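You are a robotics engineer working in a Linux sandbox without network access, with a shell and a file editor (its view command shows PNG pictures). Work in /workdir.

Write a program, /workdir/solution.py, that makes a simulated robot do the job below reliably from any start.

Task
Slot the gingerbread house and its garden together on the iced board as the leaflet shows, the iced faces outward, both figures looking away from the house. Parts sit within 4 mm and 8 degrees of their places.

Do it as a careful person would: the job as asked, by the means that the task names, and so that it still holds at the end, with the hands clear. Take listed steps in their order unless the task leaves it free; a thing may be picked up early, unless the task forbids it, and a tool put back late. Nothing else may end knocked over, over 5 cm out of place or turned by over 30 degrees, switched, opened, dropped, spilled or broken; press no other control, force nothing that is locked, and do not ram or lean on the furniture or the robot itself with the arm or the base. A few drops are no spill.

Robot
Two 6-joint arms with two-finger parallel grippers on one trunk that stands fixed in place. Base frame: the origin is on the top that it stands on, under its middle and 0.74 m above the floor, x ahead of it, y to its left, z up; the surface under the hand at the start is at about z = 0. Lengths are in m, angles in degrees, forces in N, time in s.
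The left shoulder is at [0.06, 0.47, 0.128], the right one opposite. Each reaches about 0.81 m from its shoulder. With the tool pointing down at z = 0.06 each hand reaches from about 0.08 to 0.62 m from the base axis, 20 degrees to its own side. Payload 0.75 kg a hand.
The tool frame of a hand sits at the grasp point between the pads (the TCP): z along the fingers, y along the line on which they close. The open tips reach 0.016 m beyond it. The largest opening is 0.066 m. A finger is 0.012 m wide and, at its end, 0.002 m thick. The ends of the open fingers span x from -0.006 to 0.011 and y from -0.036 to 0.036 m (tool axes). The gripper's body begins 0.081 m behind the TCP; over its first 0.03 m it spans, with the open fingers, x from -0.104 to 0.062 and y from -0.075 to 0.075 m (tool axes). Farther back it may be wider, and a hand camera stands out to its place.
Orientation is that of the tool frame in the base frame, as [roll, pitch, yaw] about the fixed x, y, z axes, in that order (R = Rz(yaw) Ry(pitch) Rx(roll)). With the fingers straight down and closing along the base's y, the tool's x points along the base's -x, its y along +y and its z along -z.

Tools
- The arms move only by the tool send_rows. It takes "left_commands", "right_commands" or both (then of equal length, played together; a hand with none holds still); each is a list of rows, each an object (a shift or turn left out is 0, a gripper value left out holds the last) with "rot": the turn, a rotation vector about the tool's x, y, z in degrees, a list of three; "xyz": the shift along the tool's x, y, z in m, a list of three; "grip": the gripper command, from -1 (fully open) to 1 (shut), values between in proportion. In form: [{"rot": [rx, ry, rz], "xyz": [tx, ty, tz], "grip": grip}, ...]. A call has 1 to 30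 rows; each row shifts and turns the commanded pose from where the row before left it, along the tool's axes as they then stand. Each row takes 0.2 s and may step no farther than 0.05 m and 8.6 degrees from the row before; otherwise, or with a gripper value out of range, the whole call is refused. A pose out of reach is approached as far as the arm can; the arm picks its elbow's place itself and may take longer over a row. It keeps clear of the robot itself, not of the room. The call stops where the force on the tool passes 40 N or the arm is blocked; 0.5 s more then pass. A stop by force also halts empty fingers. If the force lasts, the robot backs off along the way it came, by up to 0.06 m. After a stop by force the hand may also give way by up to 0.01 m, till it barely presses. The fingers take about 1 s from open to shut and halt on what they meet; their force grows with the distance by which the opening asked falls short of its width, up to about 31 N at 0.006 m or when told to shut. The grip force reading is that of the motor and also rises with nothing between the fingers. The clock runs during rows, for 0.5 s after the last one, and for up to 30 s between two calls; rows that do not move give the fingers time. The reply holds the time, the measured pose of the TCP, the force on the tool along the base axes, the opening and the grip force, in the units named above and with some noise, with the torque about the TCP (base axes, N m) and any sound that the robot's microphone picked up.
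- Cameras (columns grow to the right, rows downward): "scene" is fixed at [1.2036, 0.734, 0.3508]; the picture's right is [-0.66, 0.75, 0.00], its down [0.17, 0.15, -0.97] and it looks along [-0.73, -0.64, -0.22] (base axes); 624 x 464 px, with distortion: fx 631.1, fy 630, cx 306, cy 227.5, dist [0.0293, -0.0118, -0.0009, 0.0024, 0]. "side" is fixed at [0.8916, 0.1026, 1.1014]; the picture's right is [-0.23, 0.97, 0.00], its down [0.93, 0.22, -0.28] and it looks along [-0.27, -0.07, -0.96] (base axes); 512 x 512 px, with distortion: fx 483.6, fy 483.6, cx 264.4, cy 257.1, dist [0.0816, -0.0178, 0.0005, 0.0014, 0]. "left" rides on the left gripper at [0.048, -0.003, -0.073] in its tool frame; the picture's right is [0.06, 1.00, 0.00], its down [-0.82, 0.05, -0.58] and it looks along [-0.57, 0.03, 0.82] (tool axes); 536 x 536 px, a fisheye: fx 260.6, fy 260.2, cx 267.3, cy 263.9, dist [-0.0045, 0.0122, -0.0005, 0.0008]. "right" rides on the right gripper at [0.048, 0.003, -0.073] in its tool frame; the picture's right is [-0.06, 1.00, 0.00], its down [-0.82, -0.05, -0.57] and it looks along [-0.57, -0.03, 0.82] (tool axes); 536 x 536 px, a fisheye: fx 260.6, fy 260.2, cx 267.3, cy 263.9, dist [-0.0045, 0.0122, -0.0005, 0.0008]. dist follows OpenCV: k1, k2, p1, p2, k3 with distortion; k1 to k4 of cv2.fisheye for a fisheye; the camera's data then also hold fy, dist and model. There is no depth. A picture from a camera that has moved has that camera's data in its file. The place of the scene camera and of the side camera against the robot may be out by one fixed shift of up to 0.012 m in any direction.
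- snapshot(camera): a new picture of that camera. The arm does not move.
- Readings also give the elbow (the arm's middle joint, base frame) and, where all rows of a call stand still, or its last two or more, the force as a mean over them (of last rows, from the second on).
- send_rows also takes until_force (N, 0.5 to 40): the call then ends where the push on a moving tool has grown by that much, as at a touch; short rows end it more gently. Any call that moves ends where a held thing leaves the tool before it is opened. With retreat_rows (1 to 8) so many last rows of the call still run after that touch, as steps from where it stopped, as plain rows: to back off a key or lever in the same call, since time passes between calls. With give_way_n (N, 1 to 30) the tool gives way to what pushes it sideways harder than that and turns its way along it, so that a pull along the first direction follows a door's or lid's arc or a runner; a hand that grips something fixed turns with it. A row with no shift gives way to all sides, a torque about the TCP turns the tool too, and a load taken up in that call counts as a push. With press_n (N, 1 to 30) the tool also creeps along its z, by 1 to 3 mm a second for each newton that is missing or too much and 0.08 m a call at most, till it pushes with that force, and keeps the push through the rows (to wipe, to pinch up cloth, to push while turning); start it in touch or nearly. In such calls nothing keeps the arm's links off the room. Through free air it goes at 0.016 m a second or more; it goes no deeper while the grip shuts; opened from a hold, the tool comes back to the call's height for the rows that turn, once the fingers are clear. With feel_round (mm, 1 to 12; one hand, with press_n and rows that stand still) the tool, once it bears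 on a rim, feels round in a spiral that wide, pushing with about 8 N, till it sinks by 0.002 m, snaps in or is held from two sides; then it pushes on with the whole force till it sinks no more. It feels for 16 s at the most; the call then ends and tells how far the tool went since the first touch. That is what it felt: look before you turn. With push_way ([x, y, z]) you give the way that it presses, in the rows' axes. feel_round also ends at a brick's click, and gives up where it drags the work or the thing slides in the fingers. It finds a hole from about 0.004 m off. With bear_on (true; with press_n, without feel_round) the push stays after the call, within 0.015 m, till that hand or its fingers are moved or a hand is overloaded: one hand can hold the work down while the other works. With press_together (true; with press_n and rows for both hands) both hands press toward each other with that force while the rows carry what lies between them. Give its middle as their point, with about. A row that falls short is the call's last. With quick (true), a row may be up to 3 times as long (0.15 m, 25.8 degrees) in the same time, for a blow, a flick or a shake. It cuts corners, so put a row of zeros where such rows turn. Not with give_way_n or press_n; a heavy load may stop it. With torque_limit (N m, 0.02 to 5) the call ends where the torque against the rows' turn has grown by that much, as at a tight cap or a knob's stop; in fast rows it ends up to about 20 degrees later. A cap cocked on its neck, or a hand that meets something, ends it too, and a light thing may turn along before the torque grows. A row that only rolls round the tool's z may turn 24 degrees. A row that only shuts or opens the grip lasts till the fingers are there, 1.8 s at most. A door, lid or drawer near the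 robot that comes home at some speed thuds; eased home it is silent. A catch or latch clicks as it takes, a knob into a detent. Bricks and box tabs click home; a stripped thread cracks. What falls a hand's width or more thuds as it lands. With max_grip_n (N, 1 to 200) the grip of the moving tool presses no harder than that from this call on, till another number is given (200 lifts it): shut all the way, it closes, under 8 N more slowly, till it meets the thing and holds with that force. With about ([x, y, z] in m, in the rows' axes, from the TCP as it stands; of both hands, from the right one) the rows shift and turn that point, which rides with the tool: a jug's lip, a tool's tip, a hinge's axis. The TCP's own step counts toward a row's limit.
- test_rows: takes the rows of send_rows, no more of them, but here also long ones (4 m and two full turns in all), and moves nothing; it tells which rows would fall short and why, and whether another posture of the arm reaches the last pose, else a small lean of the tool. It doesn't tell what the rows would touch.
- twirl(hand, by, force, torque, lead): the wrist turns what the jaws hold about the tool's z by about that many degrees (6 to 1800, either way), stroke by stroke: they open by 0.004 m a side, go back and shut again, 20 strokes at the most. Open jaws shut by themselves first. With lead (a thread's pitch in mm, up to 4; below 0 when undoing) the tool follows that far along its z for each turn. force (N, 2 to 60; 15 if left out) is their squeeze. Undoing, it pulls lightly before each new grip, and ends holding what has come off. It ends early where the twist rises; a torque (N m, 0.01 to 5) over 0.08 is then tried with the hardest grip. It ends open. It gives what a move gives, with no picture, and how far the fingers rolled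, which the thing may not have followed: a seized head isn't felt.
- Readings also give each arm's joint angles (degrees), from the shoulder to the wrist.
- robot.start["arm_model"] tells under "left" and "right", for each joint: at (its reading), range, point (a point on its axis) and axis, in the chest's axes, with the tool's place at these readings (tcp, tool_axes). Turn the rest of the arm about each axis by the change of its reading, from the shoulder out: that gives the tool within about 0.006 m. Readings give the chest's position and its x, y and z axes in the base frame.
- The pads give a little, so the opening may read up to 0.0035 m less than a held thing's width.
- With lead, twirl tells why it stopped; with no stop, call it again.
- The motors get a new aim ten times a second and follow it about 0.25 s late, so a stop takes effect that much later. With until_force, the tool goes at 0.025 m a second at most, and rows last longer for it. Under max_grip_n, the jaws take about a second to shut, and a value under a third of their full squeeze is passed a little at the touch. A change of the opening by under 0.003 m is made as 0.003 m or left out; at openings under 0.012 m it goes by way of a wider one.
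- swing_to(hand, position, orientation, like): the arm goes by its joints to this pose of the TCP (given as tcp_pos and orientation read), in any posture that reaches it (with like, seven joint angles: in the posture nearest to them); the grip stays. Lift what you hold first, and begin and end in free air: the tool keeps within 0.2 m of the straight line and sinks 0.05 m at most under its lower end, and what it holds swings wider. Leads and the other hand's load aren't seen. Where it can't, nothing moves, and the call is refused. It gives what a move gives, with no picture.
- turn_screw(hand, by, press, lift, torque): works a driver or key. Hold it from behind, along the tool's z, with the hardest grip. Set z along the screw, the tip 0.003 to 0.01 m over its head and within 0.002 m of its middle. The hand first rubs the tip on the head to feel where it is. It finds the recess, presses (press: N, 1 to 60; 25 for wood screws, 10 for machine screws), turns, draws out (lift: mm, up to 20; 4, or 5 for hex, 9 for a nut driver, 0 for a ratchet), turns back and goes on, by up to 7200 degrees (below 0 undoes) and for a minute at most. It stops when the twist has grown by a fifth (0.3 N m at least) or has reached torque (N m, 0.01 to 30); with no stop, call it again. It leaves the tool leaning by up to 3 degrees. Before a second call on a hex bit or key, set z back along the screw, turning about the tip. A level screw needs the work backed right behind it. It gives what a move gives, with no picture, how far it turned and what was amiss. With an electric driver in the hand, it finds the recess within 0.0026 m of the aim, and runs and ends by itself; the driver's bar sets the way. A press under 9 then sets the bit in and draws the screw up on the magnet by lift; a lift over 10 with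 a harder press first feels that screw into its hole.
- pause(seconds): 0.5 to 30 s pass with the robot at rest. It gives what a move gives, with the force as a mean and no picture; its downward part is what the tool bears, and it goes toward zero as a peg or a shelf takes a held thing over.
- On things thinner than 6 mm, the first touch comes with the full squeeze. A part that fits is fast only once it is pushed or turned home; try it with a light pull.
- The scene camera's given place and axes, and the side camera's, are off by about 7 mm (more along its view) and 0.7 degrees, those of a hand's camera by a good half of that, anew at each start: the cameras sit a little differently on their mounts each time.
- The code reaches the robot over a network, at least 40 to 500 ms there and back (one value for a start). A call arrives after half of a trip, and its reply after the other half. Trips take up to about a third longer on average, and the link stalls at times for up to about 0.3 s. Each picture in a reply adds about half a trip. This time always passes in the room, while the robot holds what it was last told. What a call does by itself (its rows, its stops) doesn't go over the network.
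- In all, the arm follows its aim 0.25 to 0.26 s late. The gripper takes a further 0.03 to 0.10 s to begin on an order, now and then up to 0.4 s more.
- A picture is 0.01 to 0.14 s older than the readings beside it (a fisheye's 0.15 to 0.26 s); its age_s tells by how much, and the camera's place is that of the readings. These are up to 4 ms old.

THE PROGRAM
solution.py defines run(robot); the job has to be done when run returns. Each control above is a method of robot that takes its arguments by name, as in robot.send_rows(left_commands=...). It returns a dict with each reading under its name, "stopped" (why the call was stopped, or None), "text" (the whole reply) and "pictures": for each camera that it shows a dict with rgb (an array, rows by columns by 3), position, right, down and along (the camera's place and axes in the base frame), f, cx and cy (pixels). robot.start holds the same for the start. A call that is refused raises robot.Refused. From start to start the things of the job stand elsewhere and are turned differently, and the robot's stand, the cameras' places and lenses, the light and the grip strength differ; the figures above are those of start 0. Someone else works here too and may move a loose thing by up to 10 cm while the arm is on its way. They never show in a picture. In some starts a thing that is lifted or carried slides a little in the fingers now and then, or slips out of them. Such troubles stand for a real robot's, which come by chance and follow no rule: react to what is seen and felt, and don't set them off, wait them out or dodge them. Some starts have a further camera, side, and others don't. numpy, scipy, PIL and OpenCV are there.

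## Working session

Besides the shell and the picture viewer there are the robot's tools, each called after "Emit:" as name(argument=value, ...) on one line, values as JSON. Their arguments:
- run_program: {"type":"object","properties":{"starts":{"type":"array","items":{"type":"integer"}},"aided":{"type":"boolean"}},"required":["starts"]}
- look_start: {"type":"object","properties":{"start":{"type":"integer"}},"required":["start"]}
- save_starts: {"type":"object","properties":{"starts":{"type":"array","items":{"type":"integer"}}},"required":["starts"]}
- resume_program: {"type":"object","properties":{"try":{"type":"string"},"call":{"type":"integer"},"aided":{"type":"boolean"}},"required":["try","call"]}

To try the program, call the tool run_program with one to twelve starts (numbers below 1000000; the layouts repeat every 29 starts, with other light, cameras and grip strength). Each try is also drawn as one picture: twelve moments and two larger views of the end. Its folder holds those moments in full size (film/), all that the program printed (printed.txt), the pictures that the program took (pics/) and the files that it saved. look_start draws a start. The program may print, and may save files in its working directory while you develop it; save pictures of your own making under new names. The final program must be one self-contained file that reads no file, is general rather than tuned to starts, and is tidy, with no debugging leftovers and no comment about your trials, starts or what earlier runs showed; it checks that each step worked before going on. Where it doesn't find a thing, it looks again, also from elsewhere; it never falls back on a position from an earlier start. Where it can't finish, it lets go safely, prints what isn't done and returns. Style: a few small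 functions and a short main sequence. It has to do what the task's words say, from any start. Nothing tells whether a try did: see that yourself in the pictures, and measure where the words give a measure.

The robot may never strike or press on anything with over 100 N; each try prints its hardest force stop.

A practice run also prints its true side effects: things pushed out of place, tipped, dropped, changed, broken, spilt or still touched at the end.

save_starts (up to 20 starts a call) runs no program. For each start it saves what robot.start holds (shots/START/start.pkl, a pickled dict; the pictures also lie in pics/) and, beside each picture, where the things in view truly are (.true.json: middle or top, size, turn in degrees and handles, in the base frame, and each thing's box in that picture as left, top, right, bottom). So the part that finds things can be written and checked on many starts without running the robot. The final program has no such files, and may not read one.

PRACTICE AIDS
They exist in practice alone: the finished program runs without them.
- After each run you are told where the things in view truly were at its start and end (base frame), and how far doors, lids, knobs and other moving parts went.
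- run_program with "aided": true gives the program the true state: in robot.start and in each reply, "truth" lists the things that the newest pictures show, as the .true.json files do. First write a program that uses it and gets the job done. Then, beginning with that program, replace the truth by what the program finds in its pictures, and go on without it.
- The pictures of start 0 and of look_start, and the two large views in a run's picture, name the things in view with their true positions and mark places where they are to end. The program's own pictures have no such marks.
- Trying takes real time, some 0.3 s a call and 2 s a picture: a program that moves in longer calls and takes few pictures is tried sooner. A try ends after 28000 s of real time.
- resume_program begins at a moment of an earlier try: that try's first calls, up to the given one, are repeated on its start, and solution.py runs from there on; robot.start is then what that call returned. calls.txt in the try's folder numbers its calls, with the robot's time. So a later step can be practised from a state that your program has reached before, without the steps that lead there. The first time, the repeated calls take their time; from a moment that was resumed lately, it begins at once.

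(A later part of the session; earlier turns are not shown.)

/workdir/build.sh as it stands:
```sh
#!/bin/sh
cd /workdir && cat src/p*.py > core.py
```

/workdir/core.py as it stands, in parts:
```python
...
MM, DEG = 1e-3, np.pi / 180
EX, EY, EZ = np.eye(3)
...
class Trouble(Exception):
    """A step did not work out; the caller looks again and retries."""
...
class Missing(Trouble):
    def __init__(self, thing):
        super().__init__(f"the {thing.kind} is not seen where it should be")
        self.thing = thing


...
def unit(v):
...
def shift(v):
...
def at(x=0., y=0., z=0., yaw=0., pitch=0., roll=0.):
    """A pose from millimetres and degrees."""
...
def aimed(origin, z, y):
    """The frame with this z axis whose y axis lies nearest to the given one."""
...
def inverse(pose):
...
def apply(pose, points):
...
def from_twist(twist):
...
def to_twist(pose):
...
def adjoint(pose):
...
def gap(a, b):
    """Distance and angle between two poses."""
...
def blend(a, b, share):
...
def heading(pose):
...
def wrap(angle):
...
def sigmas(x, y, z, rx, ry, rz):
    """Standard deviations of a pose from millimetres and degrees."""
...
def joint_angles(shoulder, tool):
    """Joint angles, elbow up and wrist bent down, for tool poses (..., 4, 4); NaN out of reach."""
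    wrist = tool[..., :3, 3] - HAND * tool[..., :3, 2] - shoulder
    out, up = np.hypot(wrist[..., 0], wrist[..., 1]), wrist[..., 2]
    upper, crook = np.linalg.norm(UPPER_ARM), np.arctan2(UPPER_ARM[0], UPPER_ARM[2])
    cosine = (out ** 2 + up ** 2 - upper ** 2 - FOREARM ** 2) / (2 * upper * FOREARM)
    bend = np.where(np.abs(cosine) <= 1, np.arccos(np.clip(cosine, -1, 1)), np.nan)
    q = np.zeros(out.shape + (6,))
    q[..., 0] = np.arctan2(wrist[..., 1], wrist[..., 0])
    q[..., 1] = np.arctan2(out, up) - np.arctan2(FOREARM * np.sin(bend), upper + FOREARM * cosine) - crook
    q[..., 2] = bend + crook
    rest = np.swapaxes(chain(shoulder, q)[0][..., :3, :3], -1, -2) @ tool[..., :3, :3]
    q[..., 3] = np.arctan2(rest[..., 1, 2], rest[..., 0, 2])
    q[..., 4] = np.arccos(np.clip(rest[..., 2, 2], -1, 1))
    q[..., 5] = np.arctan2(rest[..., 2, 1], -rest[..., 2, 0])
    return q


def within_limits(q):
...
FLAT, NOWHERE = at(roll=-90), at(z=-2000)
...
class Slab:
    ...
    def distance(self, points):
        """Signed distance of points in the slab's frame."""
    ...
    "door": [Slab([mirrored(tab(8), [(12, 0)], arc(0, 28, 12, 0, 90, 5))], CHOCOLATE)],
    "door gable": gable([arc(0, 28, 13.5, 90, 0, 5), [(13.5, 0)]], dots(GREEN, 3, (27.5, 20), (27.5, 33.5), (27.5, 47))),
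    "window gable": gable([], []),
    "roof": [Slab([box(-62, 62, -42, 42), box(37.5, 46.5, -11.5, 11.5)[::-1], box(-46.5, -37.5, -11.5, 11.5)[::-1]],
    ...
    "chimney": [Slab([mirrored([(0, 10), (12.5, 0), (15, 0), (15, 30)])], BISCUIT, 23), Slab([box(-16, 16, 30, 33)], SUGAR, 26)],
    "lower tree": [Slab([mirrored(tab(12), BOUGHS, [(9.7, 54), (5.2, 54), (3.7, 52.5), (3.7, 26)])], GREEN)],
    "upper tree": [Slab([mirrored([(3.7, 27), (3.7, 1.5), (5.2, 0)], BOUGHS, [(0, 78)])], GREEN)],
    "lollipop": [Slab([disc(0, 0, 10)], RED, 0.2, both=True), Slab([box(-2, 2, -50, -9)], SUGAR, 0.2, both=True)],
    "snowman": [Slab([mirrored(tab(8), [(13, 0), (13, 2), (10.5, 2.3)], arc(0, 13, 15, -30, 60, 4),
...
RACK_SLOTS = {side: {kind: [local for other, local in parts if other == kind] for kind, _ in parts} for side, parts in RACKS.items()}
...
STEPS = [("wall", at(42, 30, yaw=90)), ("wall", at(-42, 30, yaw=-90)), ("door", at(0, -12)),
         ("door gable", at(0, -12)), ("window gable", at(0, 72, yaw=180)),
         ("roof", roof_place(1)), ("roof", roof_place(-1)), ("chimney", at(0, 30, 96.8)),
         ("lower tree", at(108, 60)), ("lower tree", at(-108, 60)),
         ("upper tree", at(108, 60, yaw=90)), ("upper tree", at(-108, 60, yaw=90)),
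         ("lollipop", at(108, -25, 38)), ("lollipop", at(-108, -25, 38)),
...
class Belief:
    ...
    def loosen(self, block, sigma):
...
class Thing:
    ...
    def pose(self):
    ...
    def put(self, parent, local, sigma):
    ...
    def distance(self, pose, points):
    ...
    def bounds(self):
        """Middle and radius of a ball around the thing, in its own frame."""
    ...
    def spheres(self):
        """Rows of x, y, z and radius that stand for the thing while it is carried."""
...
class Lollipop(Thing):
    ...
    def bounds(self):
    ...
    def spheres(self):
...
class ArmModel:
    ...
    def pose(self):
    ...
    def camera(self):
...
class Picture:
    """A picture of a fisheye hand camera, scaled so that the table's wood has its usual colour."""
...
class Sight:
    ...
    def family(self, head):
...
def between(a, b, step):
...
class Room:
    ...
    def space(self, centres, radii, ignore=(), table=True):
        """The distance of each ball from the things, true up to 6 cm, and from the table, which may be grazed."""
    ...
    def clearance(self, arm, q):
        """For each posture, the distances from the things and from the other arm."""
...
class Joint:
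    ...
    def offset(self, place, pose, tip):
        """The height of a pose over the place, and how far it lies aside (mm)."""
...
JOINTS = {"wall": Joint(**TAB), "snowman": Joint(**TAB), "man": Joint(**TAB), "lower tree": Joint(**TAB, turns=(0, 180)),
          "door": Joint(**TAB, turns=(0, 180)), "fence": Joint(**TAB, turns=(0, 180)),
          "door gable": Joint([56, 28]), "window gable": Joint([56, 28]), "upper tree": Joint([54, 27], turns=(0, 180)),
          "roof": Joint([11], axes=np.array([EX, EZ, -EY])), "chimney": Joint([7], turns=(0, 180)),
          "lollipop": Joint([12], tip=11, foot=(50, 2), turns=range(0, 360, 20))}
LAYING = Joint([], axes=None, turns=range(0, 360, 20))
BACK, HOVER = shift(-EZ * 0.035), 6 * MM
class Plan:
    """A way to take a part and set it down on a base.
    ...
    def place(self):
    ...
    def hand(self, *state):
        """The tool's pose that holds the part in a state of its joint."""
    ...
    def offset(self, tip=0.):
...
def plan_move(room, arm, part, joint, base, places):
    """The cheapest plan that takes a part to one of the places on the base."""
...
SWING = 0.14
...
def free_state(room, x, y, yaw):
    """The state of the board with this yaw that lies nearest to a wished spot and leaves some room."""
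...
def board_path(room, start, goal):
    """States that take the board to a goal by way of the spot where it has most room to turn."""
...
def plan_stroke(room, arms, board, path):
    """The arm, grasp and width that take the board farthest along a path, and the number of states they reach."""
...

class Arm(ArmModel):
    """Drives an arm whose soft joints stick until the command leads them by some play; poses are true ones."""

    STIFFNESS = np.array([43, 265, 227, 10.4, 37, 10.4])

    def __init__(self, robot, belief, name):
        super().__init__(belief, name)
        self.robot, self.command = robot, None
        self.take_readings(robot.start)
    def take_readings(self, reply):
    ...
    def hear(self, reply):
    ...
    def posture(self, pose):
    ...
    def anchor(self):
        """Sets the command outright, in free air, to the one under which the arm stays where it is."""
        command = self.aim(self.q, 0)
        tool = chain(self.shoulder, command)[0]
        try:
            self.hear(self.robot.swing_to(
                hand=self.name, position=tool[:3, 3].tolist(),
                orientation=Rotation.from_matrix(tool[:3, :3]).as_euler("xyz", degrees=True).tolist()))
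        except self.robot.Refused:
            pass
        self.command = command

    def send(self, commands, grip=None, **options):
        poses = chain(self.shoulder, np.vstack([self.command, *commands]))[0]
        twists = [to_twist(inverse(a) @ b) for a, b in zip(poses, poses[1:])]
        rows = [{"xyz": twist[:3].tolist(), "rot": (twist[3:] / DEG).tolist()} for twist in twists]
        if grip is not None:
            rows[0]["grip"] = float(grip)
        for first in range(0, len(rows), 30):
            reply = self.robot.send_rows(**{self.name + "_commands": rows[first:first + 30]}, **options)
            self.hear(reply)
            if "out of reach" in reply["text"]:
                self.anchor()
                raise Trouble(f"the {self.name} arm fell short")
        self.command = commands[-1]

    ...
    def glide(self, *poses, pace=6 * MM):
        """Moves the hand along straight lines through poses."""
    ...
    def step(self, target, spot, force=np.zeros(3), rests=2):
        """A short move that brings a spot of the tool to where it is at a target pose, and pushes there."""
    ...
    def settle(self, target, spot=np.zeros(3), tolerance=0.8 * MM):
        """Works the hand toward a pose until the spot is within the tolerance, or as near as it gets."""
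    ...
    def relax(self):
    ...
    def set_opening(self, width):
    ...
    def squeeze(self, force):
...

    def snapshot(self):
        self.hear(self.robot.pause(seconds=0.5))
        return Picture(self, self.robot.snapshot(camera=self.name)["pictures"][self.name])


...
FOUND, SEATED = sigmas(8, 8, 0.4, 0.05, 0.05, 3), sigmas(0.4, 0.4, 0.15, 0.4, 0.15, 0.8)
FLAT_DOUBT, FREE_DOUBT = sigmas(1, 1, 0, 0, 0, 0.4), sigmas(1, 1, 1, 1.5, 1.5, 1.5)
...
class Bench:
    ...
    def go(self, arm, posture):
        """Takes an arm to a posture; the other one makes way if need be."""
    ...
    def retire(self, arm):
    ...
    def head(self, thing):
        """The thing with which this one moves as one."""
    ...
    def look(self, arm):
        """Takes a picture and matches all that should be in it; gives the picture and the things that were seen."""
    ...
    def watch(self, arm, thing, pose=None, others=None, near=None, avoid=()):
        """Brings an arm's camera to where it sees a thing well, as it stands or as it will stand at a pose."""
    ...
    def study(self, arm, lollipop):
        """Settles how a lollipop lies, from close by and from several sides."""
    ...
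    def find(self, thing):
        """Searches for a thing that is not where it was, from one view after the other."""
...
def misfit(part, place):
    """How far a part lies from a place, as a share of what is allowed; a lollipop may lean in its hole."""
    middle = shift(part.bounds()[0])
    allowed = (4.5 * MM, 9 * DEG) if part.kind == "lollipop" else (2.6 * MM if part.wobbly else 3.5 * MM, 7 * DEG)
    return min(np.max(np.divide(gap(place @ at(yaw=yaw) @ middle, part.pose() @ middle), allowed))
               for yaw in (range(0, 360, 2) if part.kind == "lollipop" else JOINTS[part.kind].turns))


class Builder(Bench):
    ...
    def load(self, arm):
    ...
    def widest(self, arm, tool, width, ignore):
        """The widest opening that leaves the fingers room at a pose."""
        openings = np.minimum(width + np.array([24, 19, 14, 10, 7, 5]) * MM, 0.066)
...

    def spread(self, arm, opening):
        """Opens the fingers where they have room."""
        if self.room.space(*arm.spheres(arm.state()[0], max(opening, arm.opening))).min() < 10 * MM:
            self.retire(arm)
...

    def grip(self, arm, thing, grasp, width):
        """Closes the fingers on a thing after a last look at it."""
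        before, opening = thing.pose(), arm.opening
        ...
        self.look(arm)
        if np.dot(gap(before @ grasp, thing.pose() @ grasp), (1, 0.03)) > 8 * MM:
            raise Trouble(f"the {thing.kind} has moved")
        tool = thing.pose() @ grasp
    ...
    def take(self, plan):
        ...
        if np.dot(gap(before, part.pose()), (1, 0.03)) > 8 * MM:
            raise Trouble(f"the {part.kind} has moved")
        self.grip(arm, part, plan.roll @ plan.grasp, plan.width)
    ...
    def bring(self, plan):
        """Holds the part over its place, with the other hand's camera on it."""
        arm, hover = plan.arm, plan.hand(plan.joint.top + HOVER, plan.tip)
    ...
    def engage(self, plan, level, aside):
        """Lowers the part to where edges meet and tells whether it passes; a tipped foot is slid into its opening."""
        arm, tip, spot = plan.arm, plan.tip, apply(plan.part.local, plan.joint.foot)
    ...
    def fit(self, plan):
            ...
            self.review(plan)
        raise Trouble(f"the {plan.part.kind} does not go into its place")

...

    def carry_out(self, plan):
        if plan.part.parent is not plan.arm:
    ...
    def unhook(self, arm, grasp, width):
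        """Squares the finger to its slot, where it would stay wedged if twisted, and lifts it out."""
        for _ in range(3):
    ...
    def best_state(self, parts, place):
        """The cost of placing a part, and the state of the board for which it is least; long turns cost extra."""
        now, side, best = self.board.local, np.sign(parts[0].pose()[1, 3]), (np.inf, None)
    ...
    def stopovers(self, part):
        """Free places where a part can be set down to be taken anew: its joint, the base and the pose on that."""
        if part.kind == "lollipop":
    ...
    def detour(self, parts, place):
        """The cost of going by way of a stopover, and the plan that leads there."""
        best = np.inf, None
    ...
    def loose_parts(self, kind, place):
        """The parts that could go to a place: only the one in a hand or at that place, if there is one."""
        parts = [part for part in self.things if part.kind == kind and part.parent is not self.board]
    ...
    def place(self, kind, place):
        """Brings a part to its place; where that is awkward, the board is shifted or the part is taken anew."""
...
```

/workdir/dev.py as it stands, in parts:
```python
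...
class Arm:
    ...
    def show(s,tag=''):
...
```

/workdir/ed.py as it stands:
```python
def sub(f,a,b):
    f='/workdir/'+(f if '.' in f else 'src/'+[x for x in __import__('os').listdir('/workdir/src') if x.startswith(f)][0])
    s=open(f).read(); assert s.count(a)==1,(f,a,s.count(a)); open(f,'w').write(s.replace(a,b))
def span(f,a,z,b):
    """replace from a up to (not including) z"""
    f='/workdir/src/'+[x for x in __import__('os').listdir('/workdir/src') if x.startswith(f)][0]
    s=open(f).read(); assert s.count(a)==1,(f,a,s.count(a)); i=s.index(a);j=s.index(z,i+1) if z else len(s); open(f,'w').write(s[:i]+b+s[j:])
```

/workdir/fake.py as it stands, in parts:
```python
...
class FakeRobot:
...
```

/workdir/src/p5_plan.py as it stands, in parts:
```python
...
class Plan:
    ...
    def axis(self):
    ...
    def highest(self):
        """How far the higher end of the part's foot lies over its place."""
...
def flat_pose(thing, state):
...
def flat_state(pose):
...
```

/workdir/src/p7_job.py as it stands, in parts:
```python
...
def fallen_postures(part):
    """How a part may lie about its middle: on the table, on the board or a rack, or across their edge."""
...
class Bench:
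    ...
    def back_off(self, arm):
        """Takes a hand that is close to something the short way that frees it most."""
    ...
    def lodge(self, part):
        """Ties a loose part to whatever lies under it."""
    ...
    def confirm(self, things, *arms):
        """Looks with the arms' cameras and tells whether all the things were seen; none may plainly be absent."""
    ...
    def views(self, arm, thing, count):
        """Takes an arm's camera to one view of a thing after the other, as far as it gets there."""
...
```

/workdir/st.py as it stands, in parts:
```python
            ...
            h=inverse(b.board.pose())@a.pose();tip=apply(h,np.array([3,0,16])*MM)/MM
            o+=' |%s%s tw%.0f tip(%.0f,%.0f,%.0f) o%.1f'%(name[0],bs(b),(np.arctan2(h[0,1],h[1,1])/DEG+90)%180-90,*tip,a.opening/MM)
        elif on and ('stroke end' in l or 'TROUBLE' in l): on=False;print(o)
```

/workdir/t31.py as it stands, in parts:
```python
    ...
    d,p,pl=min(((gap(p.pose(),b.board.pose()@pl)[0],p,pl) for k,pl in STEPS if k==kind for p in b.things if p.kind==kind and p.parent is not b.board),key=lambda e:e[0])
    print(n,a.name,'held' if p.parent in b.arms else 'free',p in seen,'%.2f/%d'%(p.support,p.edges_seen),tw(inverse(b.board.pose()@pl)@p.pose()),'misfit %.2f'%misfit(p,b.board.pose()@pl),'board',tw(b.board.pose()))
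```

```bash
cd /workdir; cat > src/p8_work.py <<'E'


# ---------------------------------------------------------------- handling

# Where a part is tried again after it missed its opening, in mm beside the place where that is seen.
SCATTER = np.array([(0, 0), (0, 0), (0, 1), (0, -1), (1.5, 0), (-1.5, 0), (0, 2), (0, -2), (2.5, 1), (-2.5, -1)])


class Handler(Bench):
    """Takes parts, fits them, and shifts the board and the racks."""

    def widest(self, arm, tool, width, ignore):
        """The widest opening that leaves the fingers room at a pose."""
        openings = np.minimum(width + np.array([24, 19, 14, 10, 7, 5]) * MM, 0.066)
        q = np.array([arm.posture(tool), arm.posture(tool @ blend(np.eye(4), BACK, 0.5))])
        gaps = [self.room.space(*arm.spheres(q, opening), ignore).min() for opening in openings]
        return openings[np.argmax(np.minimum(np.array(gaps) + 1 * MM, (openings - width) / 2) + 0.05 * openings)]

    def spread(self, arm, opening):
        """Opens the fingers where they have room."""
        if self.room.space(*arm.spheres(arm.state()[0], max(opening, arm.opening))).min() < 10 * MM:
            self.retire(arm)
        arm.set_opening(opening)

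    def grip(self, arm, thing, grasp, width):
        """Closes the fingers on a thing after a last look at it."""
        before, opening = thing.pose(), arm.opening
        self.go(arm, arm.posture(before @ grasp @ BACK))
        self.confirm([self.head(thing)], arm)
        if np.dot(gap(before @ grasp, thing.pose() @ grasp), (1, 0.03)) > 8 * MM:
            raise Trouble(f"the {thing.kind} has moved")
        tool = thing.pose() @ grasp
        arm.settle(tool @ BACK, tolerance=1.5 * MM)
        arm.glide(tool @ blend(np.eye(4), BACK, 0.25))
        arm.settle(tool @ blend(np.eye(4), BACK, 0.25))
        arm.settle(tool, tolerance=0.7 * MM)
        for force in (0.7, 1.5):
            if width > 10 * MM and (inverse(tool) @ arm.pose())[2, 3] < -1.5 * MM:
                arm.step(tool, np.zeros(3), force * tool[:3, 2])
        arm.squeeze(12 if thing.kind == "lollipop" else 32 if width < 10 * MM or thing in self.bases else 20)
        if not max(width - 4.5 * MM, EMPTY) < arm.opening < width + 2 * MM:
            self.release(arm, opening)
            raise Missing(thing)

    def release(self, arm, opening, share=1.):
        arm.relax()
        arm.set_opening(opening)
        arm.glide(arm.pose() @ blend(np.eye(4), BACK, share))

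    def take(self, plan):
        """Grips a part and lifts it, along its joint if it sticks in that."""
        arm, part, before = plan.arm, plan.part, plan.part.pose()
        tool = before @ plan.roll @ plan.grasp
        self.retire(arm.partner)
        self.spread(arm, self.widest(arm, tool, plan.width, (part,)))
        self.watch(arm, part, near=arm.posture(tool @ BACK))
        if not self.confirm([part], arm) and not any(self.confirm([part], arm) for _ in self.views(arm, part, 2)):
            raise Missing(part)
        if np.dot(gap(before, part.pose()), (1, 0.03)) > 8 * MM:
            raise Trouble(f"the {part.kind} has moved")
        self.grip(arm, part, plan.roll @ plan.grasp, plan.width)
        part.local, plan.roll = part.local @ plan.roll, np.eye(4)
        self.attach(plan)
        lift = EZ * 24 * MM
        if gap(part.pose(), plan.place())[0] < 0.04:
            lift = plan.axis() * max(plan.joint.top + 16 * MM - plan.offset()[0], 10 * MM)
        arm.glide(shift(lift) @ arm.pose())

    def attach(self, plan):
        """The closed fingers square the part up; where it lies between them is less sure."""
        arm, part = plan.arm, plan.part
        slip = to_twist(inverse(arm.pose()) @ part.pose() @ plan.grasp) * (1, 0, 1, 0, 1, 0)
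        part.put(arm, from_twist(slip) @ inverse(plan.grasp), np.zeros(6))
        part.apart = part.wobbly
        self.doubt_grasp(plan, 1)

    def doubt_grasp(self, plan, scale):
        doubt = sigmas(1.2, 0.25, 1.2, 0.3, 2.5, 0.3) if plan.width < 10 * MM else sigmas(1.2, 0.4, 1.2, 2, 4, 2)
        spread = adjoint(inverse(plan.part.local)) * doubt * scale
        self.belief.covariance[np.ix_(plan.part.block, plan.part.block)] += spread @ spread.T

    def inspect(self, plan):
        """Both cameras see how the part lies in the fingers and where its base is; tells whether both showed."""
        if plan.arm.opening < EMPTY:
            raise Missing(plan.part)
        return self.confirm([plan.base or plan.part, plan.part], plan.arm.partner, plan.arm)

    def bring(self, plan):
        """Holds the part over its place, with the other hand's camera on it."""
        arm, hover, eyes = plan.arm, plan.hand(plan.joint.top + HOVER, plan.tip), []
        hover = shift(EZ * 0.014 + unit((arm.shoulder - hover[:3, 3]) * (1, 1, 0)) * 0.005) @ hover
        postures = [arm.posture(tool) for tool in (hover, plan.hand(0), plan.hand(0) @ BACK)]
        self.go(arm, postures[0])
        for part in self.carriers(plan):
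            self.belief.loosen(part.block, sigmas(0.4, 0.4, 0, 0.7, 0.3, 0.5))
        for _ in range(3):
            try:
                self.watch(arm.partner, plan.part, hover @ plan.part.local, postures, avoid=eyes)
            except Barred:
                self.retire(arm.partner)
            eyes.append(arm.partner.camera()[:3, 3])
            if self.inspect(plan):
                return

    def carriers(self, plan):
        """The fitted parts on which the part will sit, each with the spot on the board where it does."""
        spots = apply(plan.local, plan.joint.ends + plan.joint.own_axes[2] * plan.joint.top * 0.7) if plan.base is self.board else ()
        return {part: spot for spot in spots for part in self.things
                if part.place is not None and part.distance(part.place, spot[None])[0] < 5 * MM}

    def leeway(self, plan):
        """How far these carriers stand aside of their own places, in mm."""
        moves = [apply(part.local @ inverse(part.place), spot) - spot for part, spot in self.carriers(plan).items()]
        return plan.joint.own_axes[:2] @ (np.mean(moves, 0) @ plan.local[:3, :3]) / MM if moves else np.zeros(2)

    def engage(self, plan, level, aside):
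        """Lowers the part to where edges meet and tells whether it passes; a tipped foot is slid into its opening."""
        arm, tip, spot = plan.arm, plan.tip, apply(plan.part.local, plan.joint.foot)
        aside = aside + (0, np.sign(tip) * plan.joint.half / MM / 2)
        while plan.offset(tip)[0] > level + 15 * MM:
            height = plan.offset(tip)[0]
            arm.step(plan.hand(max(height - 12 * MM, level + 10 * MM), tip, aside), spot)
            if plan.offset(tip)[0] > height - 2 * MM:
                return False
        arm.settle(plan.hand(level + 4 * MM, tip, aside), spot)
        arm.step(plan.hand(level - 5 * MM, tip, aside), spot)
        for force in (0.4, 0.8, 1.2) if tip else (0,):
            if plan.offset(tip)[0] > level - 3 * MM:
                push = -np.sign(tip) * force * plan.place()[:3, 1]
                arm.step(arm.pose(), spot, push)
                arm.step(arm.pose(), spot, push - 3 * plan.axis())
        return plan.offset(tip)[0] < level - 3 * MM

    def press_home(self, plan):
        """Sets the engaged part upright and lowers it as long as it follows."""
        arm, spot = plan.arm, apply(plan.part.local, plan.joint.foot)
        height, aside = plan.offset(plan.tip)
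        if plan.tip:
            arm.glide(plan.hand(height - 1 * MM, 0, aside), pace=4 * MM)
        for _ in range(9):
            height, aside = plan.offset()
            arm.step(plan.hand(max(height - 8 * MM, -4 * MM), 0, aside), spot)
            if not 1 * MM < plan.offset()[0] < height - 2.5 * MM:
                break

    def review(self, plan, bend=0.):
        """Looks again after a touch, which may have shifted the part in the fingers and its base, and may bend the hand."""
        self.doubt_grasp(plan, 0.7)
        self.belief.loosen(plan.part.block, FREE_DOUBT * bend)
        if plan.base:
            self.belief.loosen(plan.base.block, FLAT_DOUBT * 2)
        self.inspect(plan)

    def fit(self, plan):
        """Takes the part through its joint until it is seen to sit; after a miss it is lifted a little."""
        levels, jammed = plan.joint.levels, False
        for scatter in SCATTER:
            if all(self.engage(plan, level, scatter + self.leeway(plan)) for level in levels):
                self.press_home(plan)
            plan.arm.relax()
            self.review(plan, 1.5)
            height = plan.highest()
            levels = plan.joint.levels[plan.joint.levels < height + 4 * MM]
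            if len(levels):
                if plan.width < 10 * MM:
                    self.attach(plan)
                plan.arm.glide(plan.hand(max(levels[0], height) + 10 * MM, plan.tip, plan.offset(plan.tip)[1]))
                self.review(plan)
            elif height < 4 * MM or jammed:
                return
            jammed = not len(levels)
        raise Trouble(f"the {plan.part.kind} does not go into its place")

    def let_go(self, plan):
        """Releases the part and sees where it comes to rest."""
        arm, part = plan.arm, plan.part
        opening = self.widest(arm, arm.pose(), plan.width, (part,))
        part.put(None, plan.joint.pose(plan.place(), 0, 0, plan.offset()[1]) if plan.highest() < 6 * MM else part.pose(), FREE_DOUBT)
        self.lodge(part)
        self.release(arm, opening)
        if plan.base:
            self.belief.loosen(plan.base.block, FLAT_DOUBT * 2)
        if not self.confirm([part], arm.partner, arm):
            raise Missing(part)

    def carry_out(self, plan):
        if plan.part.parent is not plan.arm:
            self.take(plan)
        self.bring(plan)
        self.fit(plan)
        self.let_go(plan)

    def drag(self, arm, thing, grasp, states):
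        """Draws a pinched thing through states and sees how far it has twisted in the fingers."""
        hold = inverse(thing.pose()) @ arm.pose()
        hold[2] = grasp[2]
        hold = aimed(hold[:3, 3], hold[:3, 2], hold[:3, 1] * (1, 1, 0))
        arm.glide(*[flat_pose(thing, state) @ hold for state in states], pace=8 * MM)
        thing.put(None, flat_pose(thing, flat_state(arm.pose() @ inverse(hold))), sigmas(2, 2, 0.3, 0.05, 0.05, 0.3))
        swing = adjoint(shift(hold[:3, 3]))[:, 5] * 5 * DEG
        self.belief.covariance[np.ix_(thing.block, thing.block)] += np.outer(swing, swing)
        self.lies_flat(arm, thing)

    def lies_flat(self, arm, thing):
        """Looks at a dragged thing with a hand that may be bent by its load."""
        self.belief.loosen(arm.block[18:], 3 * arm.SLACK)
        self.belief.loosen(thing.block, FLAT_DOUBT * 2)
        return thing in self.look(arm)[1] or sum(each.edges_seen for each in self.sight.family(thing)) < 40

    def unhook(self, arm, thing, grasp, width):
        """Squares the finger to its slot, where it would stay wedged if twisted, and lifts it out."""
        for _ in range(3):
            for _ in range(3):
                if gap(thing.pose() @ grasp, arm.pose())[1] > 3 * DEG:
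                    arm.glide(thing.pose() @ grasp)
                    self.lies_flat(arm, thing)
            low = arm.pose()
            self.release(arm, width + 4.5 * MM, 0.5)
            if self.lies_flat(arm, thing):
                arm.glide(low @ BACK)
                return
            arm.glide(low)
            self.lies_flat(arm, thing)
        self.release(arm, width + 2 * MM)
        raise Missing(thing)

    def stroke(self, thing, path):
        """Pinches the board or a rack and draws it along a path as far as that grip reaches."""
        arm, grasp, width, count = plan_stroke(self.room, [arm for arm in self.arms if not self.load(arm)], thing, path)
        self.retire(arm.partner)
        self.spread(arm, width + 4.5 * MM)
        self.grip(arm, thing, grasp, width)
        try:
            for states in np.split(path[1:count], range(2, count - 2, 4)):
                self.drag(arm, thing, grasp, states)
            lag = path[count - 1] - flat_state(thing.pose())
            lag[2] = wrap(lag[2] / SWING) * SWING
            self.drag(arm, thing, grasp, [path[count - 1] + np.clip(lag, -10 * MM, 10 * MM)])
        finally:
            self.unhook(arm, thing, grasp, width)


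# ---------------------------------------------------------------- the job

GOOD, POOR = 1.8, 4.5

# The yaw of the board that suits each kind of part and those that follow it.
WISHED_YAWS = {"wall": 180, "door": 180, "door gable": 180, "window gable": 180, "roof": 165, "chimney": 150,
               "lower tree": 135, "upper tree": 135, "lollipop": 195, "snowman": 210, "man": 210, "fence": 210}

# Parts that carry no others, so that they can be set right at the end.
TOPMOST = ("chimney", "upper tree", "lollipop", "snowman", "man", "fence")


def misfit(part, place):
    """How far a part lies from a place, as a share of what is allowed; a lollipop may lean in its hole."""
    middle = shift(part.bounds()[0])
    allowed = (4.5 * MM, 9 * DEG) if part.kind == "lollipop" else (2.6 * MM if part.wobbly else 3.5 * MM, 7 * DEG)
    return min(np.max(np.divide(gap(place @ at(yaw=yaw) @ middle, part.pose() @ middle), allowed))
               for yaw in (range(0, 360, 2) if part.kind == "lollipop" else JOINTS[part.kind].turns))


class Builder(Handler):
    """Decides how each step of the leaflet is done, and checks the result."""

    def __init__(self, robot):
        super().__init__(robot)
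        self.rack_home, self.flaws = None, []

    def best_plan(self, parts, joint, base, places):
        return min((plan_move(self.room, arm, part, joint, base, places) for part in parts
                    for arm in self.arms if self.load(arm) in (part, None) and part.parent is not arm.partner),
                   key=lambda plan: plan.cost, default=Plan(np.inf))

    def direct_plan(self, parts, place):
        return self.best_plan(parts, JOINTS[parts[0].kind], self.board, [place])

    def best_state(self, parts, place):
        """The cost of placing a part, and the state of the board for which it is least; long turns cost extra."""
        now, side, best = self.board.local, np.sign(parts[0].pose()[1, 3]), (np.inf, None)
        options = [(0.4 * abs(wrap((yaw - WISHED_YAWS[parts[0].kind]) * DEG)) + 0.4 * abs(wrap(yaw * DEG - heading(now)))
                    + 0.3 * (y == 0), y, yaw) for yaw in range(0, 360, 15) for y in (0, 90 * side)]
        for extra, y, yaw in sorted(options)[:32]:
            if best[0] > GOOD + extra - 0.3:
                state = free_state(self.room, 400, y, yaw)
                self.board.local = flat_pose(self.board, state)
                best = min(best, (self.direct_plan(parts, place).cost + extra, state), key=lambda entry: entry[0])
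        self.board.local = now
        return best

    def stopovers(self, part):
        """Free places where a part can be set down to be taken anew: its joint, the base and the pose on that."""
        if part.kind == "lollipop":
            options = [(LAYING, None, at(x, y, 10, yaw, pitch=81)) for yaw in (180, 135, 225)
                       for y in (500, 430, 360, 290, 220) for x in (440, 370, 300, 250)]
        else:
            options = [(RACK_JOINTS[part.kind], self.racks[arm], local @ at(yaw=yaw)) for arm in self.arms
                       for local in RACK_SLOTS[arm.name].get(part.kind, ()) for yaw in (0, 180)]
        rows = part.spheres()
        return [(joint, base, local) for joint, base, local in options
                if self.room.space(apply(base.pose() @ local if base else local, rows[:, :3]),
                                   rows[:, 3], (part, base), table=False).min() > (4 if base else 22) * MM]

    def detour(self, parts, place):
        """The cost of going by way of a stopover, and the plan that leads there."""
        best = np.inf, None
        for part in parts:
            stands = part.parent, part.local
            for joint, base, local in self.stopovers(part):
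                if best[0] > POOR:
                    plan = self.best_plan([part], joint, base, [local])
                    if plan.cost < best[0]:
                        part.parent, part.local = base, local
                        onward = min(self.direct_plan([part], place).cost, self.best_state([part], place)[0])
                        best = min(best, (plan.cost + onward, plan), key=lambda entry: entry[0])
                        part.parent, part.local = stands
        return best

    def make_room(self, part):
        """Draws the left rack a little way from its spot, if that makes a part much easier to take."""
        rack = self.racks[self.left]
        now, rim = rack.local, apply(rack.shape[0].frame, rack.shape[0].edges[::4, 0])
        self.rack_home = flat_state(now) if self.rack_home is None else self.rack_home
        states = [flat_state(now)] + [self.rack_home + apply(at(yaw=way), EX * 0.033) for way in range(0, 360, 45)]
        costs = []
        for state in states:
            rack.local = flat_pose(rack, state)
            free = self.room.space(apply(rack.local, rim), 0., self.sight.family(rack) + self.lollipops, False).min() > 4 * MM
            costs.append(self.best_plan([part], LAYING, None, [part.pose()]).cost if free or not costs else np.inf)
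        rack.local = now
        if part.parent not in self.arms and min(costs) + 1.5 < costs[0]:
            self.stroke(rack, between(states[0], states[np.argmin(costs)], 0.012))
            return True
        return False

    def advance(self, parts, place):
        """Brings a part to its place; where that is awkward, something is shifted first or the part is taken anew."""
        plan = self.direct_plan(parts, place)
        if plan.cost > (POOR if parts[0].parent is self.board else GOOD):
            cost, state = self.best_state(parts, place)
            if min(cost, plan.cost) > POOR:
                if any(self.make_room(part) for part in parts if part.parent is None):
                    return
                around, stopover = self.detour(parts, place)
                if around + 1 < min(cost, plan.cost):
                    return self.carry_out(stopover)
            for _ in range(8 if cost < plan.cost - 0.3 else 0):
                self.stroke(self.board, board_path(self.room, flat_state(self.board.pose()), state))
                plan = self.direct_plan(parts, place)
                left_over = np.dot(gap(self.board.pose(), flat_pose(self.board, state)), (1, SWING))
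                if left_over < (50 if plan.cost < cost + 0.3 else 15) * MM:
                    break
        if np.isinf(plan.cost):
            raise Trouble(f"no way to bring the {parts[0].kind} to its place")
        self.carry_out(plan)

    def loose_parts(self, kind, place):
        """The parts that could go to a place: only the one in a hand or at that place, if there is one."""
        parts = [part for part in self.things if part.kind == kind and part.place is None]
        known = [part for part in parts if part.local is not NOWHERE]
        if not known:
            raise Missing(parts[0])
        return [part for part in known if part.parent in self.arms
                or gap(part.pose(), self.board.pose() @ place)[0] < 0.04] or known

    def accept(self, kind, place):
        """Counts a part as fitted if it was seen to sit in its place."""
        for part in self.loose_parts(kind, place):
            if part.parent is self.board and misfit(part, self.board.pose() @ place) <= 1:
                part.place = min((place @ at(yaw=yaw) for yaw in JOINTS[kind].turns), key=lambda pose: gap(pose, part.local)[1])
                part.put(self.board, part.local if part.wobbly else blend(part.place, part.local, 0.5), SEATED)
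                part.apart = part.wobbly
                return True
        return False

    def fill(self, kind, place):
        """Works on a step of the leaflet and tells whether it is done."""
        for thing in (*self.bases, self.leaflet):
            if thing.misses > 2:
                self.find(thing)
        if self.accept(kind, place):
            return True
        for part in self.loose_parts(kind, place):
            if kind == "lollipop" and part.parent not in (self.board, *self.arms):
                self.study(part)
        self.advance(self.loose_parts(kind, place), place)
        return self.accept(kind, place)

    def undone(self):
        return [(kind, place) for kind, place in STEPS if not any(
            part.kind == kind and part.place is not None and gap(part.place, place)[0] < 1 * MM for part in self.things)]

    def search(self, thing):
        """Finds a thing anew; of a part that is nowhere to be seen, the old pose is given up."""
        if not self.find(thing) and thing not in (*self.bases, self.leaflet) and thing.parent not in self.arms:
            thing.put(None, NOWHERE, FREE_DOUBT)

    def measure(self, parts):
        """Matches each of the fitted parts by itself, from several sides; gives those that were seen."""
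        seen, eyes = set(), []
        for target in (self.board, max(parts, key=lambda part: part.local[2, 3])):
            for arm in self.arms:
                with contextlib.suppress(Barred):
                    self.watch(arm, target, avoid=eyes)
                    seen |= self.look(arm)[1]
                    eyes.append(arm.camera()[:3, 3])
        for part in parts:
            for arm in self.arms:
                if part not in seen or misfit(part, self.board.pose() @ part.place) > 1:
                    seen = seen.union(*[self.look(arm)[1] for _ in self.views(arm, part, 1)])
        return seen

    def audit(self):
        """Checks the whole work; parts that are out of place count as loose again or, if they carry others, as flaws."""
        parts, self.flaws = [part for part in self.things if part.place is not None], []
        for part in parts:
            self.belief.loosen(part.block, FREE_DOUBT * (3 if part.wobbly else 1.5))
            part.apart, part.misses = True, 0
        seen = self.measure(parts)
        for part in parts:
            absent, part.apart = part not in seen and part.misses > 0, part.wobbly
            if absent or misfit(part, self.board.pose() @ part.place) > 1:
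                if part.kind not in TOPMOST:
                    self.flaws.append(part.kind)
                    continue
                self.lodge(part)
                if absent:
                    self.search(part)
        return True

    def recover(self, trouble):
        """Frees the hands and searches for whatever was lost or missed."""
        wanted = [trouble.thing] if isinstance(trouble, Missing) else []
        self.left.wait()
        for arm in self.arms:
            part = self.load(arm)
            if part and arm.opening < EMPTY:
                part.put(None, shift(part.pose()[:3, 3] * (1, 1, 0)) @ fallen_postures(part)[0], FREE_DOUBT * 4)
                wanted = [part]
            self.back_off(arm)
        for thing in wanted:
            self.search(thing)

    def finish(self):
        """Sets down whatever is still held and takes the hands clear."""
        for part in filter(None, map(self.load, self.arms)):
            plan = min((self.best_plan([part], joint, base, [local]) for joint, base, local in self.stopovers(part)),
                       key=lambda plan: plan.cost, default=Plan(np.inf))
            if np.isfinite(plan.cost):
                self.carry_out(plan)
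            else:
                self.lower(part.parent)
        for arm in self.arms:
            self.retire(arm)
        return True

    def lower(self, arm):
        """Takes a hand straight down to whatever is under it and lets go there."""
        part, drops = self.load(arm), np.arange(0, 0.3, 0.002)
        q = joint_angles(arm.shoulder, np.array([shift(-EZ * drop) @ arm.pose() for drop in drops]))
        free = within_limits(q) & (self.room.clearance(arm, np.nan_to_num(q))[:, 0] > 3 * MM)
        arm.glide(shift(-EZ * drops[max(np.argmin(free) - 1, 0)]) @ arm.pose())
        self.lodge(part)
        self.release(arm, min(arm.opening + 12 * MM, 0.066))
E
cat > src/p9_main.py <<'E'


def attempt(builder, action, *arguments):
    """Repeats an action, with a new look after every trouble, until it has worked or the tries are spent."""
    trouble = None
    for _ in range(9):
        try:
            if trouble:
                builder.recover(trouble)
            if action(*arguments):
                return True
            trouble = None
        except Trouble as caught:
            trouble = caught
    print("Giving up:", trouble or "the part does not stay in its place")
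    return False


def run(robot):
    builder = Builder(robot)
    if attempt(builder, builder.survey):
        for _ in range(3):
            steps = builder.undone()
            if not steps or not all(attempt(builder, builder.fill, *step) for step in steps):
                break
            attempt(builder, builder.audit)
    attempt(builder, builder.finish)
    undone = [kind for kind, _ in builder.undone()] + builder.flaws
    print("Not in place: " + ", ".join(undone) if undone else "The house and its garden are built.")
E
cat > /tmp/e2.py <<'E'
import sys;sys.path.insert(0,'/workdir')
from ed import *
sub('p6','''    def snapshot(self):
        self.hear(self.robot.pause(seconds=0.5))
''','''    def wait(self):
        self.hear(self.robot.pause(seconds=0.5))

    def snapshot(self):
        self.wait()
''')
sub('p6','''class Arm(ArmModel):''','''EMPTY = 1 * MM


class Arm(ArmModel):''')
E
python /tmp/e2.py; ./build.sh
cat > dbg.py <<'E'
"""debug hooks around core (development only)"""
import sys,pickle,time,traceback,os
sys.path.insert(0,'/workdir')
from core import *
import core,dev,vt
np.set_printoptions(precision=1,suppress=True,linewidth=200)
G={'n':0,'calls':0,'t0':time.time()}
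def L(*a):
    with open('log.txt','a') as f: print(*a,file=f)
def tw(T): t=to_twist(T);return '[%.1f %.1f %.1f | %.1f %.1f %.1f]'%(*(t[:3]/MM),*(t[3:]/DEG))
def fs(t): s=flat_state(t.pose());return '(%.0f,%.0f,%.0f)'%(s[0]/MM,s[1]/MM,s[2]/SWING/DEG%360)
def bs(b): return fs(b.board)
def mark(x): G.setdefault('sum',[]).append(x)
def wrap_method(cls,name,before=None,after=None):
    f=getattr(cls,name)
    def g(self,*a,**k):
        if before: before(self,*a,**k)
        r=f(self,*a,**k)
        if after: after(self,r,*a,**k)
        return r
    setattr(cls,name,g)
def state(b):
    ix=lambda p: None if p is None else p.name if isinstance(p,ArmModel) else b.things.index(p)
    return {'things':[(t.kind,ix(t.parent),None if t.local is NOWHERE else t.local.copy()) for t in b.things],'arms':[(a.errors.copy(),a.q,a.opening,a.white_balance,a.command) for a in b.arms],'cov':np.float32(b.belief.covariance),'more':[(t.place,t.apart) for t in b.things],'home':b.rack_home}
def restore(b,s):
    for t,(k,p,l) in zip(b.things,s['things']):
        t.parent=None if p is None else getattr(b,p) if isinstance(p,str) else b.things[p];t.local=NOWHERE if l is None else l
        t.place=None
        if 'more' not in s and t.parent is b.board:
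            t.place=min((pl@at(yaw=y) for kk,pl in STEPS if kk==k for y in JOINTS[k].turns),key=lambda pl:np.dot(gap(pl,l),(1,.01)))
    for t,(pl,ap) in zip(b.things,s.get('more',())): t.place,t.apart=pl,ap
    b.rack_home=s.get('home')
    for a,(e,q,o,w,c) in zip(b.arms,s['arms']): a.errors[:]=e;a.q,a.opening,a.white_balance,a.command,a.cached=q,o,w,c,None
    b.belief.covariance=np.float64(s['cov'])
def after_snap(a,r):
    G['n']+=1;b=G['b']
    pickle.dump((state(b),a.name,G['raw']),open('look%03d.pkl'%G['n'],'wb'))
_P=Picture.__init__
def P(self,arm,data): G['raw']=data;_P(self,arm,data)
Picture.__init__=P
wrap_method(Arm,'snapshot',after=after_snap)
def after_look(b,r,arm):
    pic,seen=r;o=''
    for h in b.things:
        if b.head(h) is h and h.local is not NOWHERE:
            f=[x for x in b.things if b.head(x) is h];n=sum(x.edges_seen for x in f)
            if n>=12: o+=' %s%s:%d/%d'%('' if h in seen else '!',h.kind[:6],100*sum(x.support*x.edges_seen for x in f)/n,n)
    L('   look %d %s%s'%(G['n'],arm.name[0],o),*['MISS %s %d'%(t.kind,t.misses) for t in b.things if t.misses])
wrap_method(Bench,'look',after=after_look)
def after_init(b,r,robot):
    G['b']=b
    for name in ('send_rows','swing_to','pause','snapshot'):
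        def mk(f):
            def g(**k): G['calls']+=1;r=f(**k);G['time']=r.get('time_s',G.get('time'));return r
            return g
        try: setattr(robot,name,mk(getattr(robot,name)))
        except AttributeError: pass
wrap_method(Builder,'__init__',after=after_init)
def after_send(a,r,*x,**k):
    if G.get('trace'): G['trace'](a)
wrap_method(Arm,'send',after=after_send)
def before_fit(b,plan):
    L('   inhand',tw(plan.part.local@plan.grasp),'q',plan.arm.q/DEG,'leeway',b.leeway(plan));G['eng']=-1
    def tr(a):
        h,s=plan.offset(plan.tip);L('      h %.1f aside %s rot'%(h/MM,s),to_twist(inverse(plan.place())@plan.part.pose())[3:]/DEG)
    G['trace']=tr
def end_trace(*a,**k): G['trace']=None
wrap_method(Handler,'fit',before=before_fit)
wrap_method(Handler,'engage',after=lambda b,r,plan,level,aside:L('    engage %.0f'%(level/MM),aside,r))
def after_letgo(b,r,plan): L('DONE',plan.part.kind,'misses',G['eng'],'seen at',tw(inverse(plan.place())@plan.part.pose()),'misfit %.2f'%misfit(plan.part,plan.place()));mark('%s%s%s'%(plan.part.kind[:2],G['eng'] or '','' if plan.base is b.board else 'P'))
wrap_method(Handler,'let_go',before=end_trace,after=after_letgo)
def before_co(b,plan):
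    G['trace']=None;L('MOVE',plan.part.kind,plan.arm.name,'cost %.1f width %.0f lean %.0f tip %d'%(plan.cost,plan.width/MM,np.arccos(-plan.grasp[2,2])/DEG,plan.tip),'grasp at',plan.grasp[:3,3]/MM,'board',bs(b),'call',G['calls'],'t %.0f'%(time.time()-G['t0']),'' if plan.base is b.board else 'STOPOVER')
wrap_method(Handler,'carry_out',before=before_co)
def after_grip(b,r,arm,thing,grasp,width): L('   grip',thing.kind,'w %.1f'%(arm.opening/MM),'err',tw(inverse(thing.pose()@grasp)@arm.pose()),'q',arm.q/DEG)
wrap_method(Handler,'grip',after=after_grip)
def before_stroke(b,thing,path):
    G['trace']=None;L('STROKE',thing.kind,fs(thing),'to',path[-1]/(MM,MM,SWING*DEG),'n',len(path),'call',G['calls']);G['trace']=lambda a:L('      at',fs(thing))
def after_stroke(b,r,thing,path): G['trace']=None;L('   stroke end',fs(thing));mark('S' if thing is b.board else 'RACK')
wrap_method(Handler,'stroke',before=before_stroke,after=after_stroke)
def before_rec(b,trouble):
    G['trace']=None;mark('!');L('TROUBLE',trouble,'call',G['calls'],' <'.join('%s'%f.name for f in traceback.extract_tb(trouble.__traceback__)[::-1] if f.name!='g'))
wrap_method(Builder,'recover',before=before_rec)
def after_survey(b,r): L('SURVEY',[(t.kind,np.round(t.pose()[:3,3]*1e3).tolist(),round(heading(t.pose())/DEG)) for t in b.things if t.parent is None])
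wrap_method(Bench,'survey',after=after_survey)
def before_release(b,arm,opening,share=1): L('   release w %.1f'%(arm.opening/MM))
wrap_method(Handler,'release',before=before_release)
def after_review(b,r,plan,bend=0):
    G['eng']+=bend>0;h,s=plan.offset(plan.tip);L('    review h %.1f top %.1f'%(h/MM,plan.highest()/MM),s,'rot',to_twist(inverse(plan.place())@plan.part.pose())[3:]/DEG,'inhand',tw(plan.part.local@plan.grasp))
wrap_method(Handler,'review',after=after_review)
def after_study(b,r,t): L('STUDY',np.round(t.pose()[:3,3]*1e3,1),'axis',np.round(t.pose()[:3,2],2).tolist())
wrap_method(Bench,'study',after=after_study)
wrap_method(Bench,'find',after=lambda b,r,t:L('FIND',t.kind,r,np.round(t.pose()[:3,3]*1e3,1),'y',np.round(t.pose()[:3,1],2).tolist(),'z',np.round(t.pose()[:3,2],2).tolist(),'on',getattr(t.parent,'kind',t.parent and 'arm')))
def after_measure(b,r,parts):
    for p in parts:
        m=misfit(p,b.board.pose()@p.place)
        if m>.5 or p.wobbly or p not in r: L('AUDIT',p.kind,'%.2f'%m,tw(inverse(p.place)@p.local),'' if p in r else 'UNSEEN')
    mark('A%.2f'%max(misfit(p,b.board.pose()@p.place) for p in parts))
wrap_method(Builder,'measure',after=after_measure)
def before_hear(a,reply):
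    if reply['stopped'] or 'out of reach' in reply['text'] or 'sound' in reply['text'] or 'hear' in reply['text']:
        L('EVENT call',G['calls'],[l for l in reply['text'].split('\n') if not l.startswith(('left_','right_','chest','time_s','left joints','right joints','stops so'))])
wrap_method(Arm,'hear',before=before_hear)
def finish():
    print(' '.join(G.get('sum',[])),'| calls',G['calls'],'looks',G['n'],'real %.0f'%(time.time()-G['t0']),'cpu %.0f'%time.process_time())
    pickle.dump(state(G['b']),open('end.pkl','wb'))
def resumed(robot,run,n):
    """builder in the state before look n of a run (resume at the pause before that snapshot)"""
    b=Builder(robot);s,name,raw=pickle.load(open(f'/workdir/runs/{run}/look{n:03d}.pkl','rb'));restore(b,s)
    for a in b.arms: a.take_readings(robot.start)
    b.look(getattr(b,name));return b
E
cat > t33.py <<'E'
"""false-miss statistics over recorded looks"""
import sys,glob;from dbg import *
import show,fake,dbg;dbg.L=lambda *a:None
b=Builder(fake.FakeRobot(0))
for run in sys.argv[1:]:
    o=[]
    for f in sorted(glob.glob(f'/workdir/runs/{run}/look*.pkl'))[14:]:
        s,name,raw=pickle.load(open(f,'rb'));restore(b,s);a=getattr(b,name);a.snapshot=lambda:Picture(a,raw)
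        for t in b.things: t.misses=0
        b.look(a)
        o+=['%s%s:%s%s%d/%d'%(f[-7:-4],name[0],t.kind[:6],'*' if t.parent in b.arms else '',100*t.support,t.edges_seen) for t in b.things if t.misses]
    print(run,' '.join(o),flush=True)
E
export OMP_NUM_THREADS=1 OPENBLAS_NUM_THREADS=1; (python t33.py 032_start33 032_start39 > w/a.txt 2>&1 &  python t33.py 032_start35 032_start37 > w/b.txt 2>&1; wait); cat w/a.txt w/b.txt
```

```text
032_start33 027r:leafle35/137 033r:man34/102 033r:fence23/77 034r:fence26/60 061r:rack0/0 062r:rack0/0 063r:man38/94 096r:fence34/78 107r:man38/105 107r:fence29/54 107r:fence14/57 112r:snowma0/59 120l:snowma11/89 121l:snowma6/79 133l:snowma17/92 175l:door g38/42
032_start39 016r:rack0/0 018r:lollip0/64 019r:lollip0/42 020r:lollip44/79 033r:rack0/0 034r:roof38/44 034r:fence18/54 039r:leafle19/115 064l:snowma9/52 070l:door g37/97 072l:door g34/73 074l:leafle44/67 074l:door g35/87 076l:door g39/76 080l:door g36/71 082l:door g36/79 086l:door g34/84 098r:rack0/0 100r:rack0/0 102r:rack0/0 104r:rack0/0 147r:leafle15/44 147r:fence33/65 152r:leafle42/229 164l:snowma0/47 168l:leafle39/41 170l:leafle43/66 173l:leafle36/50 174l:leafle19/63 183l:snowma15/82 185l:leafle38/55 185l:snowma5/73 213l:snowma35/87 217l:snowma40/40 245l:man39/89
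032_start35 028r:rack0/0 033r:roof31/63 033r:fence37/64 046r:wall34/76 047r:wall27/47 058r:leafle42/75 066l:door g32/96 072l:door g36/77 080l:door g32/80 096l:door g39/46 101r:leafle31/54 139r:fence19/62
032_start37 015r:fence26/57 016r:fence12/50 018r:rack0/0 053r:snowma21/75 054r:leafle43/136 055r:rack0/0 057r:rack0/0 063l:leafle33/66 065l:leafle29/58 067l:leafle32/62 069l:leafle31/60 071l:leafle34/61 073l:leafle33/68 087l:door g37/51 113l:leafle28/60 115l:leafle25/58 117r:leafle24/154 122r:snowma26/90 123r:leafle41/213 141l:leafle1/73 150l:leafle38/106
```

```bash
cd /workdir; python show.py 032_start37 63 117 141 >/dev/null; cp w/show.png w/a.png; python show.py 032_start33 120 112 61 >/dev/null; python -c "
import cv2,numpy as np
cv2.imwrite('w/show.png',np.vstack([cv2.imread('w/a.png'),cv2.imread('w/show.png')]))"
```

```text
(no output)
```

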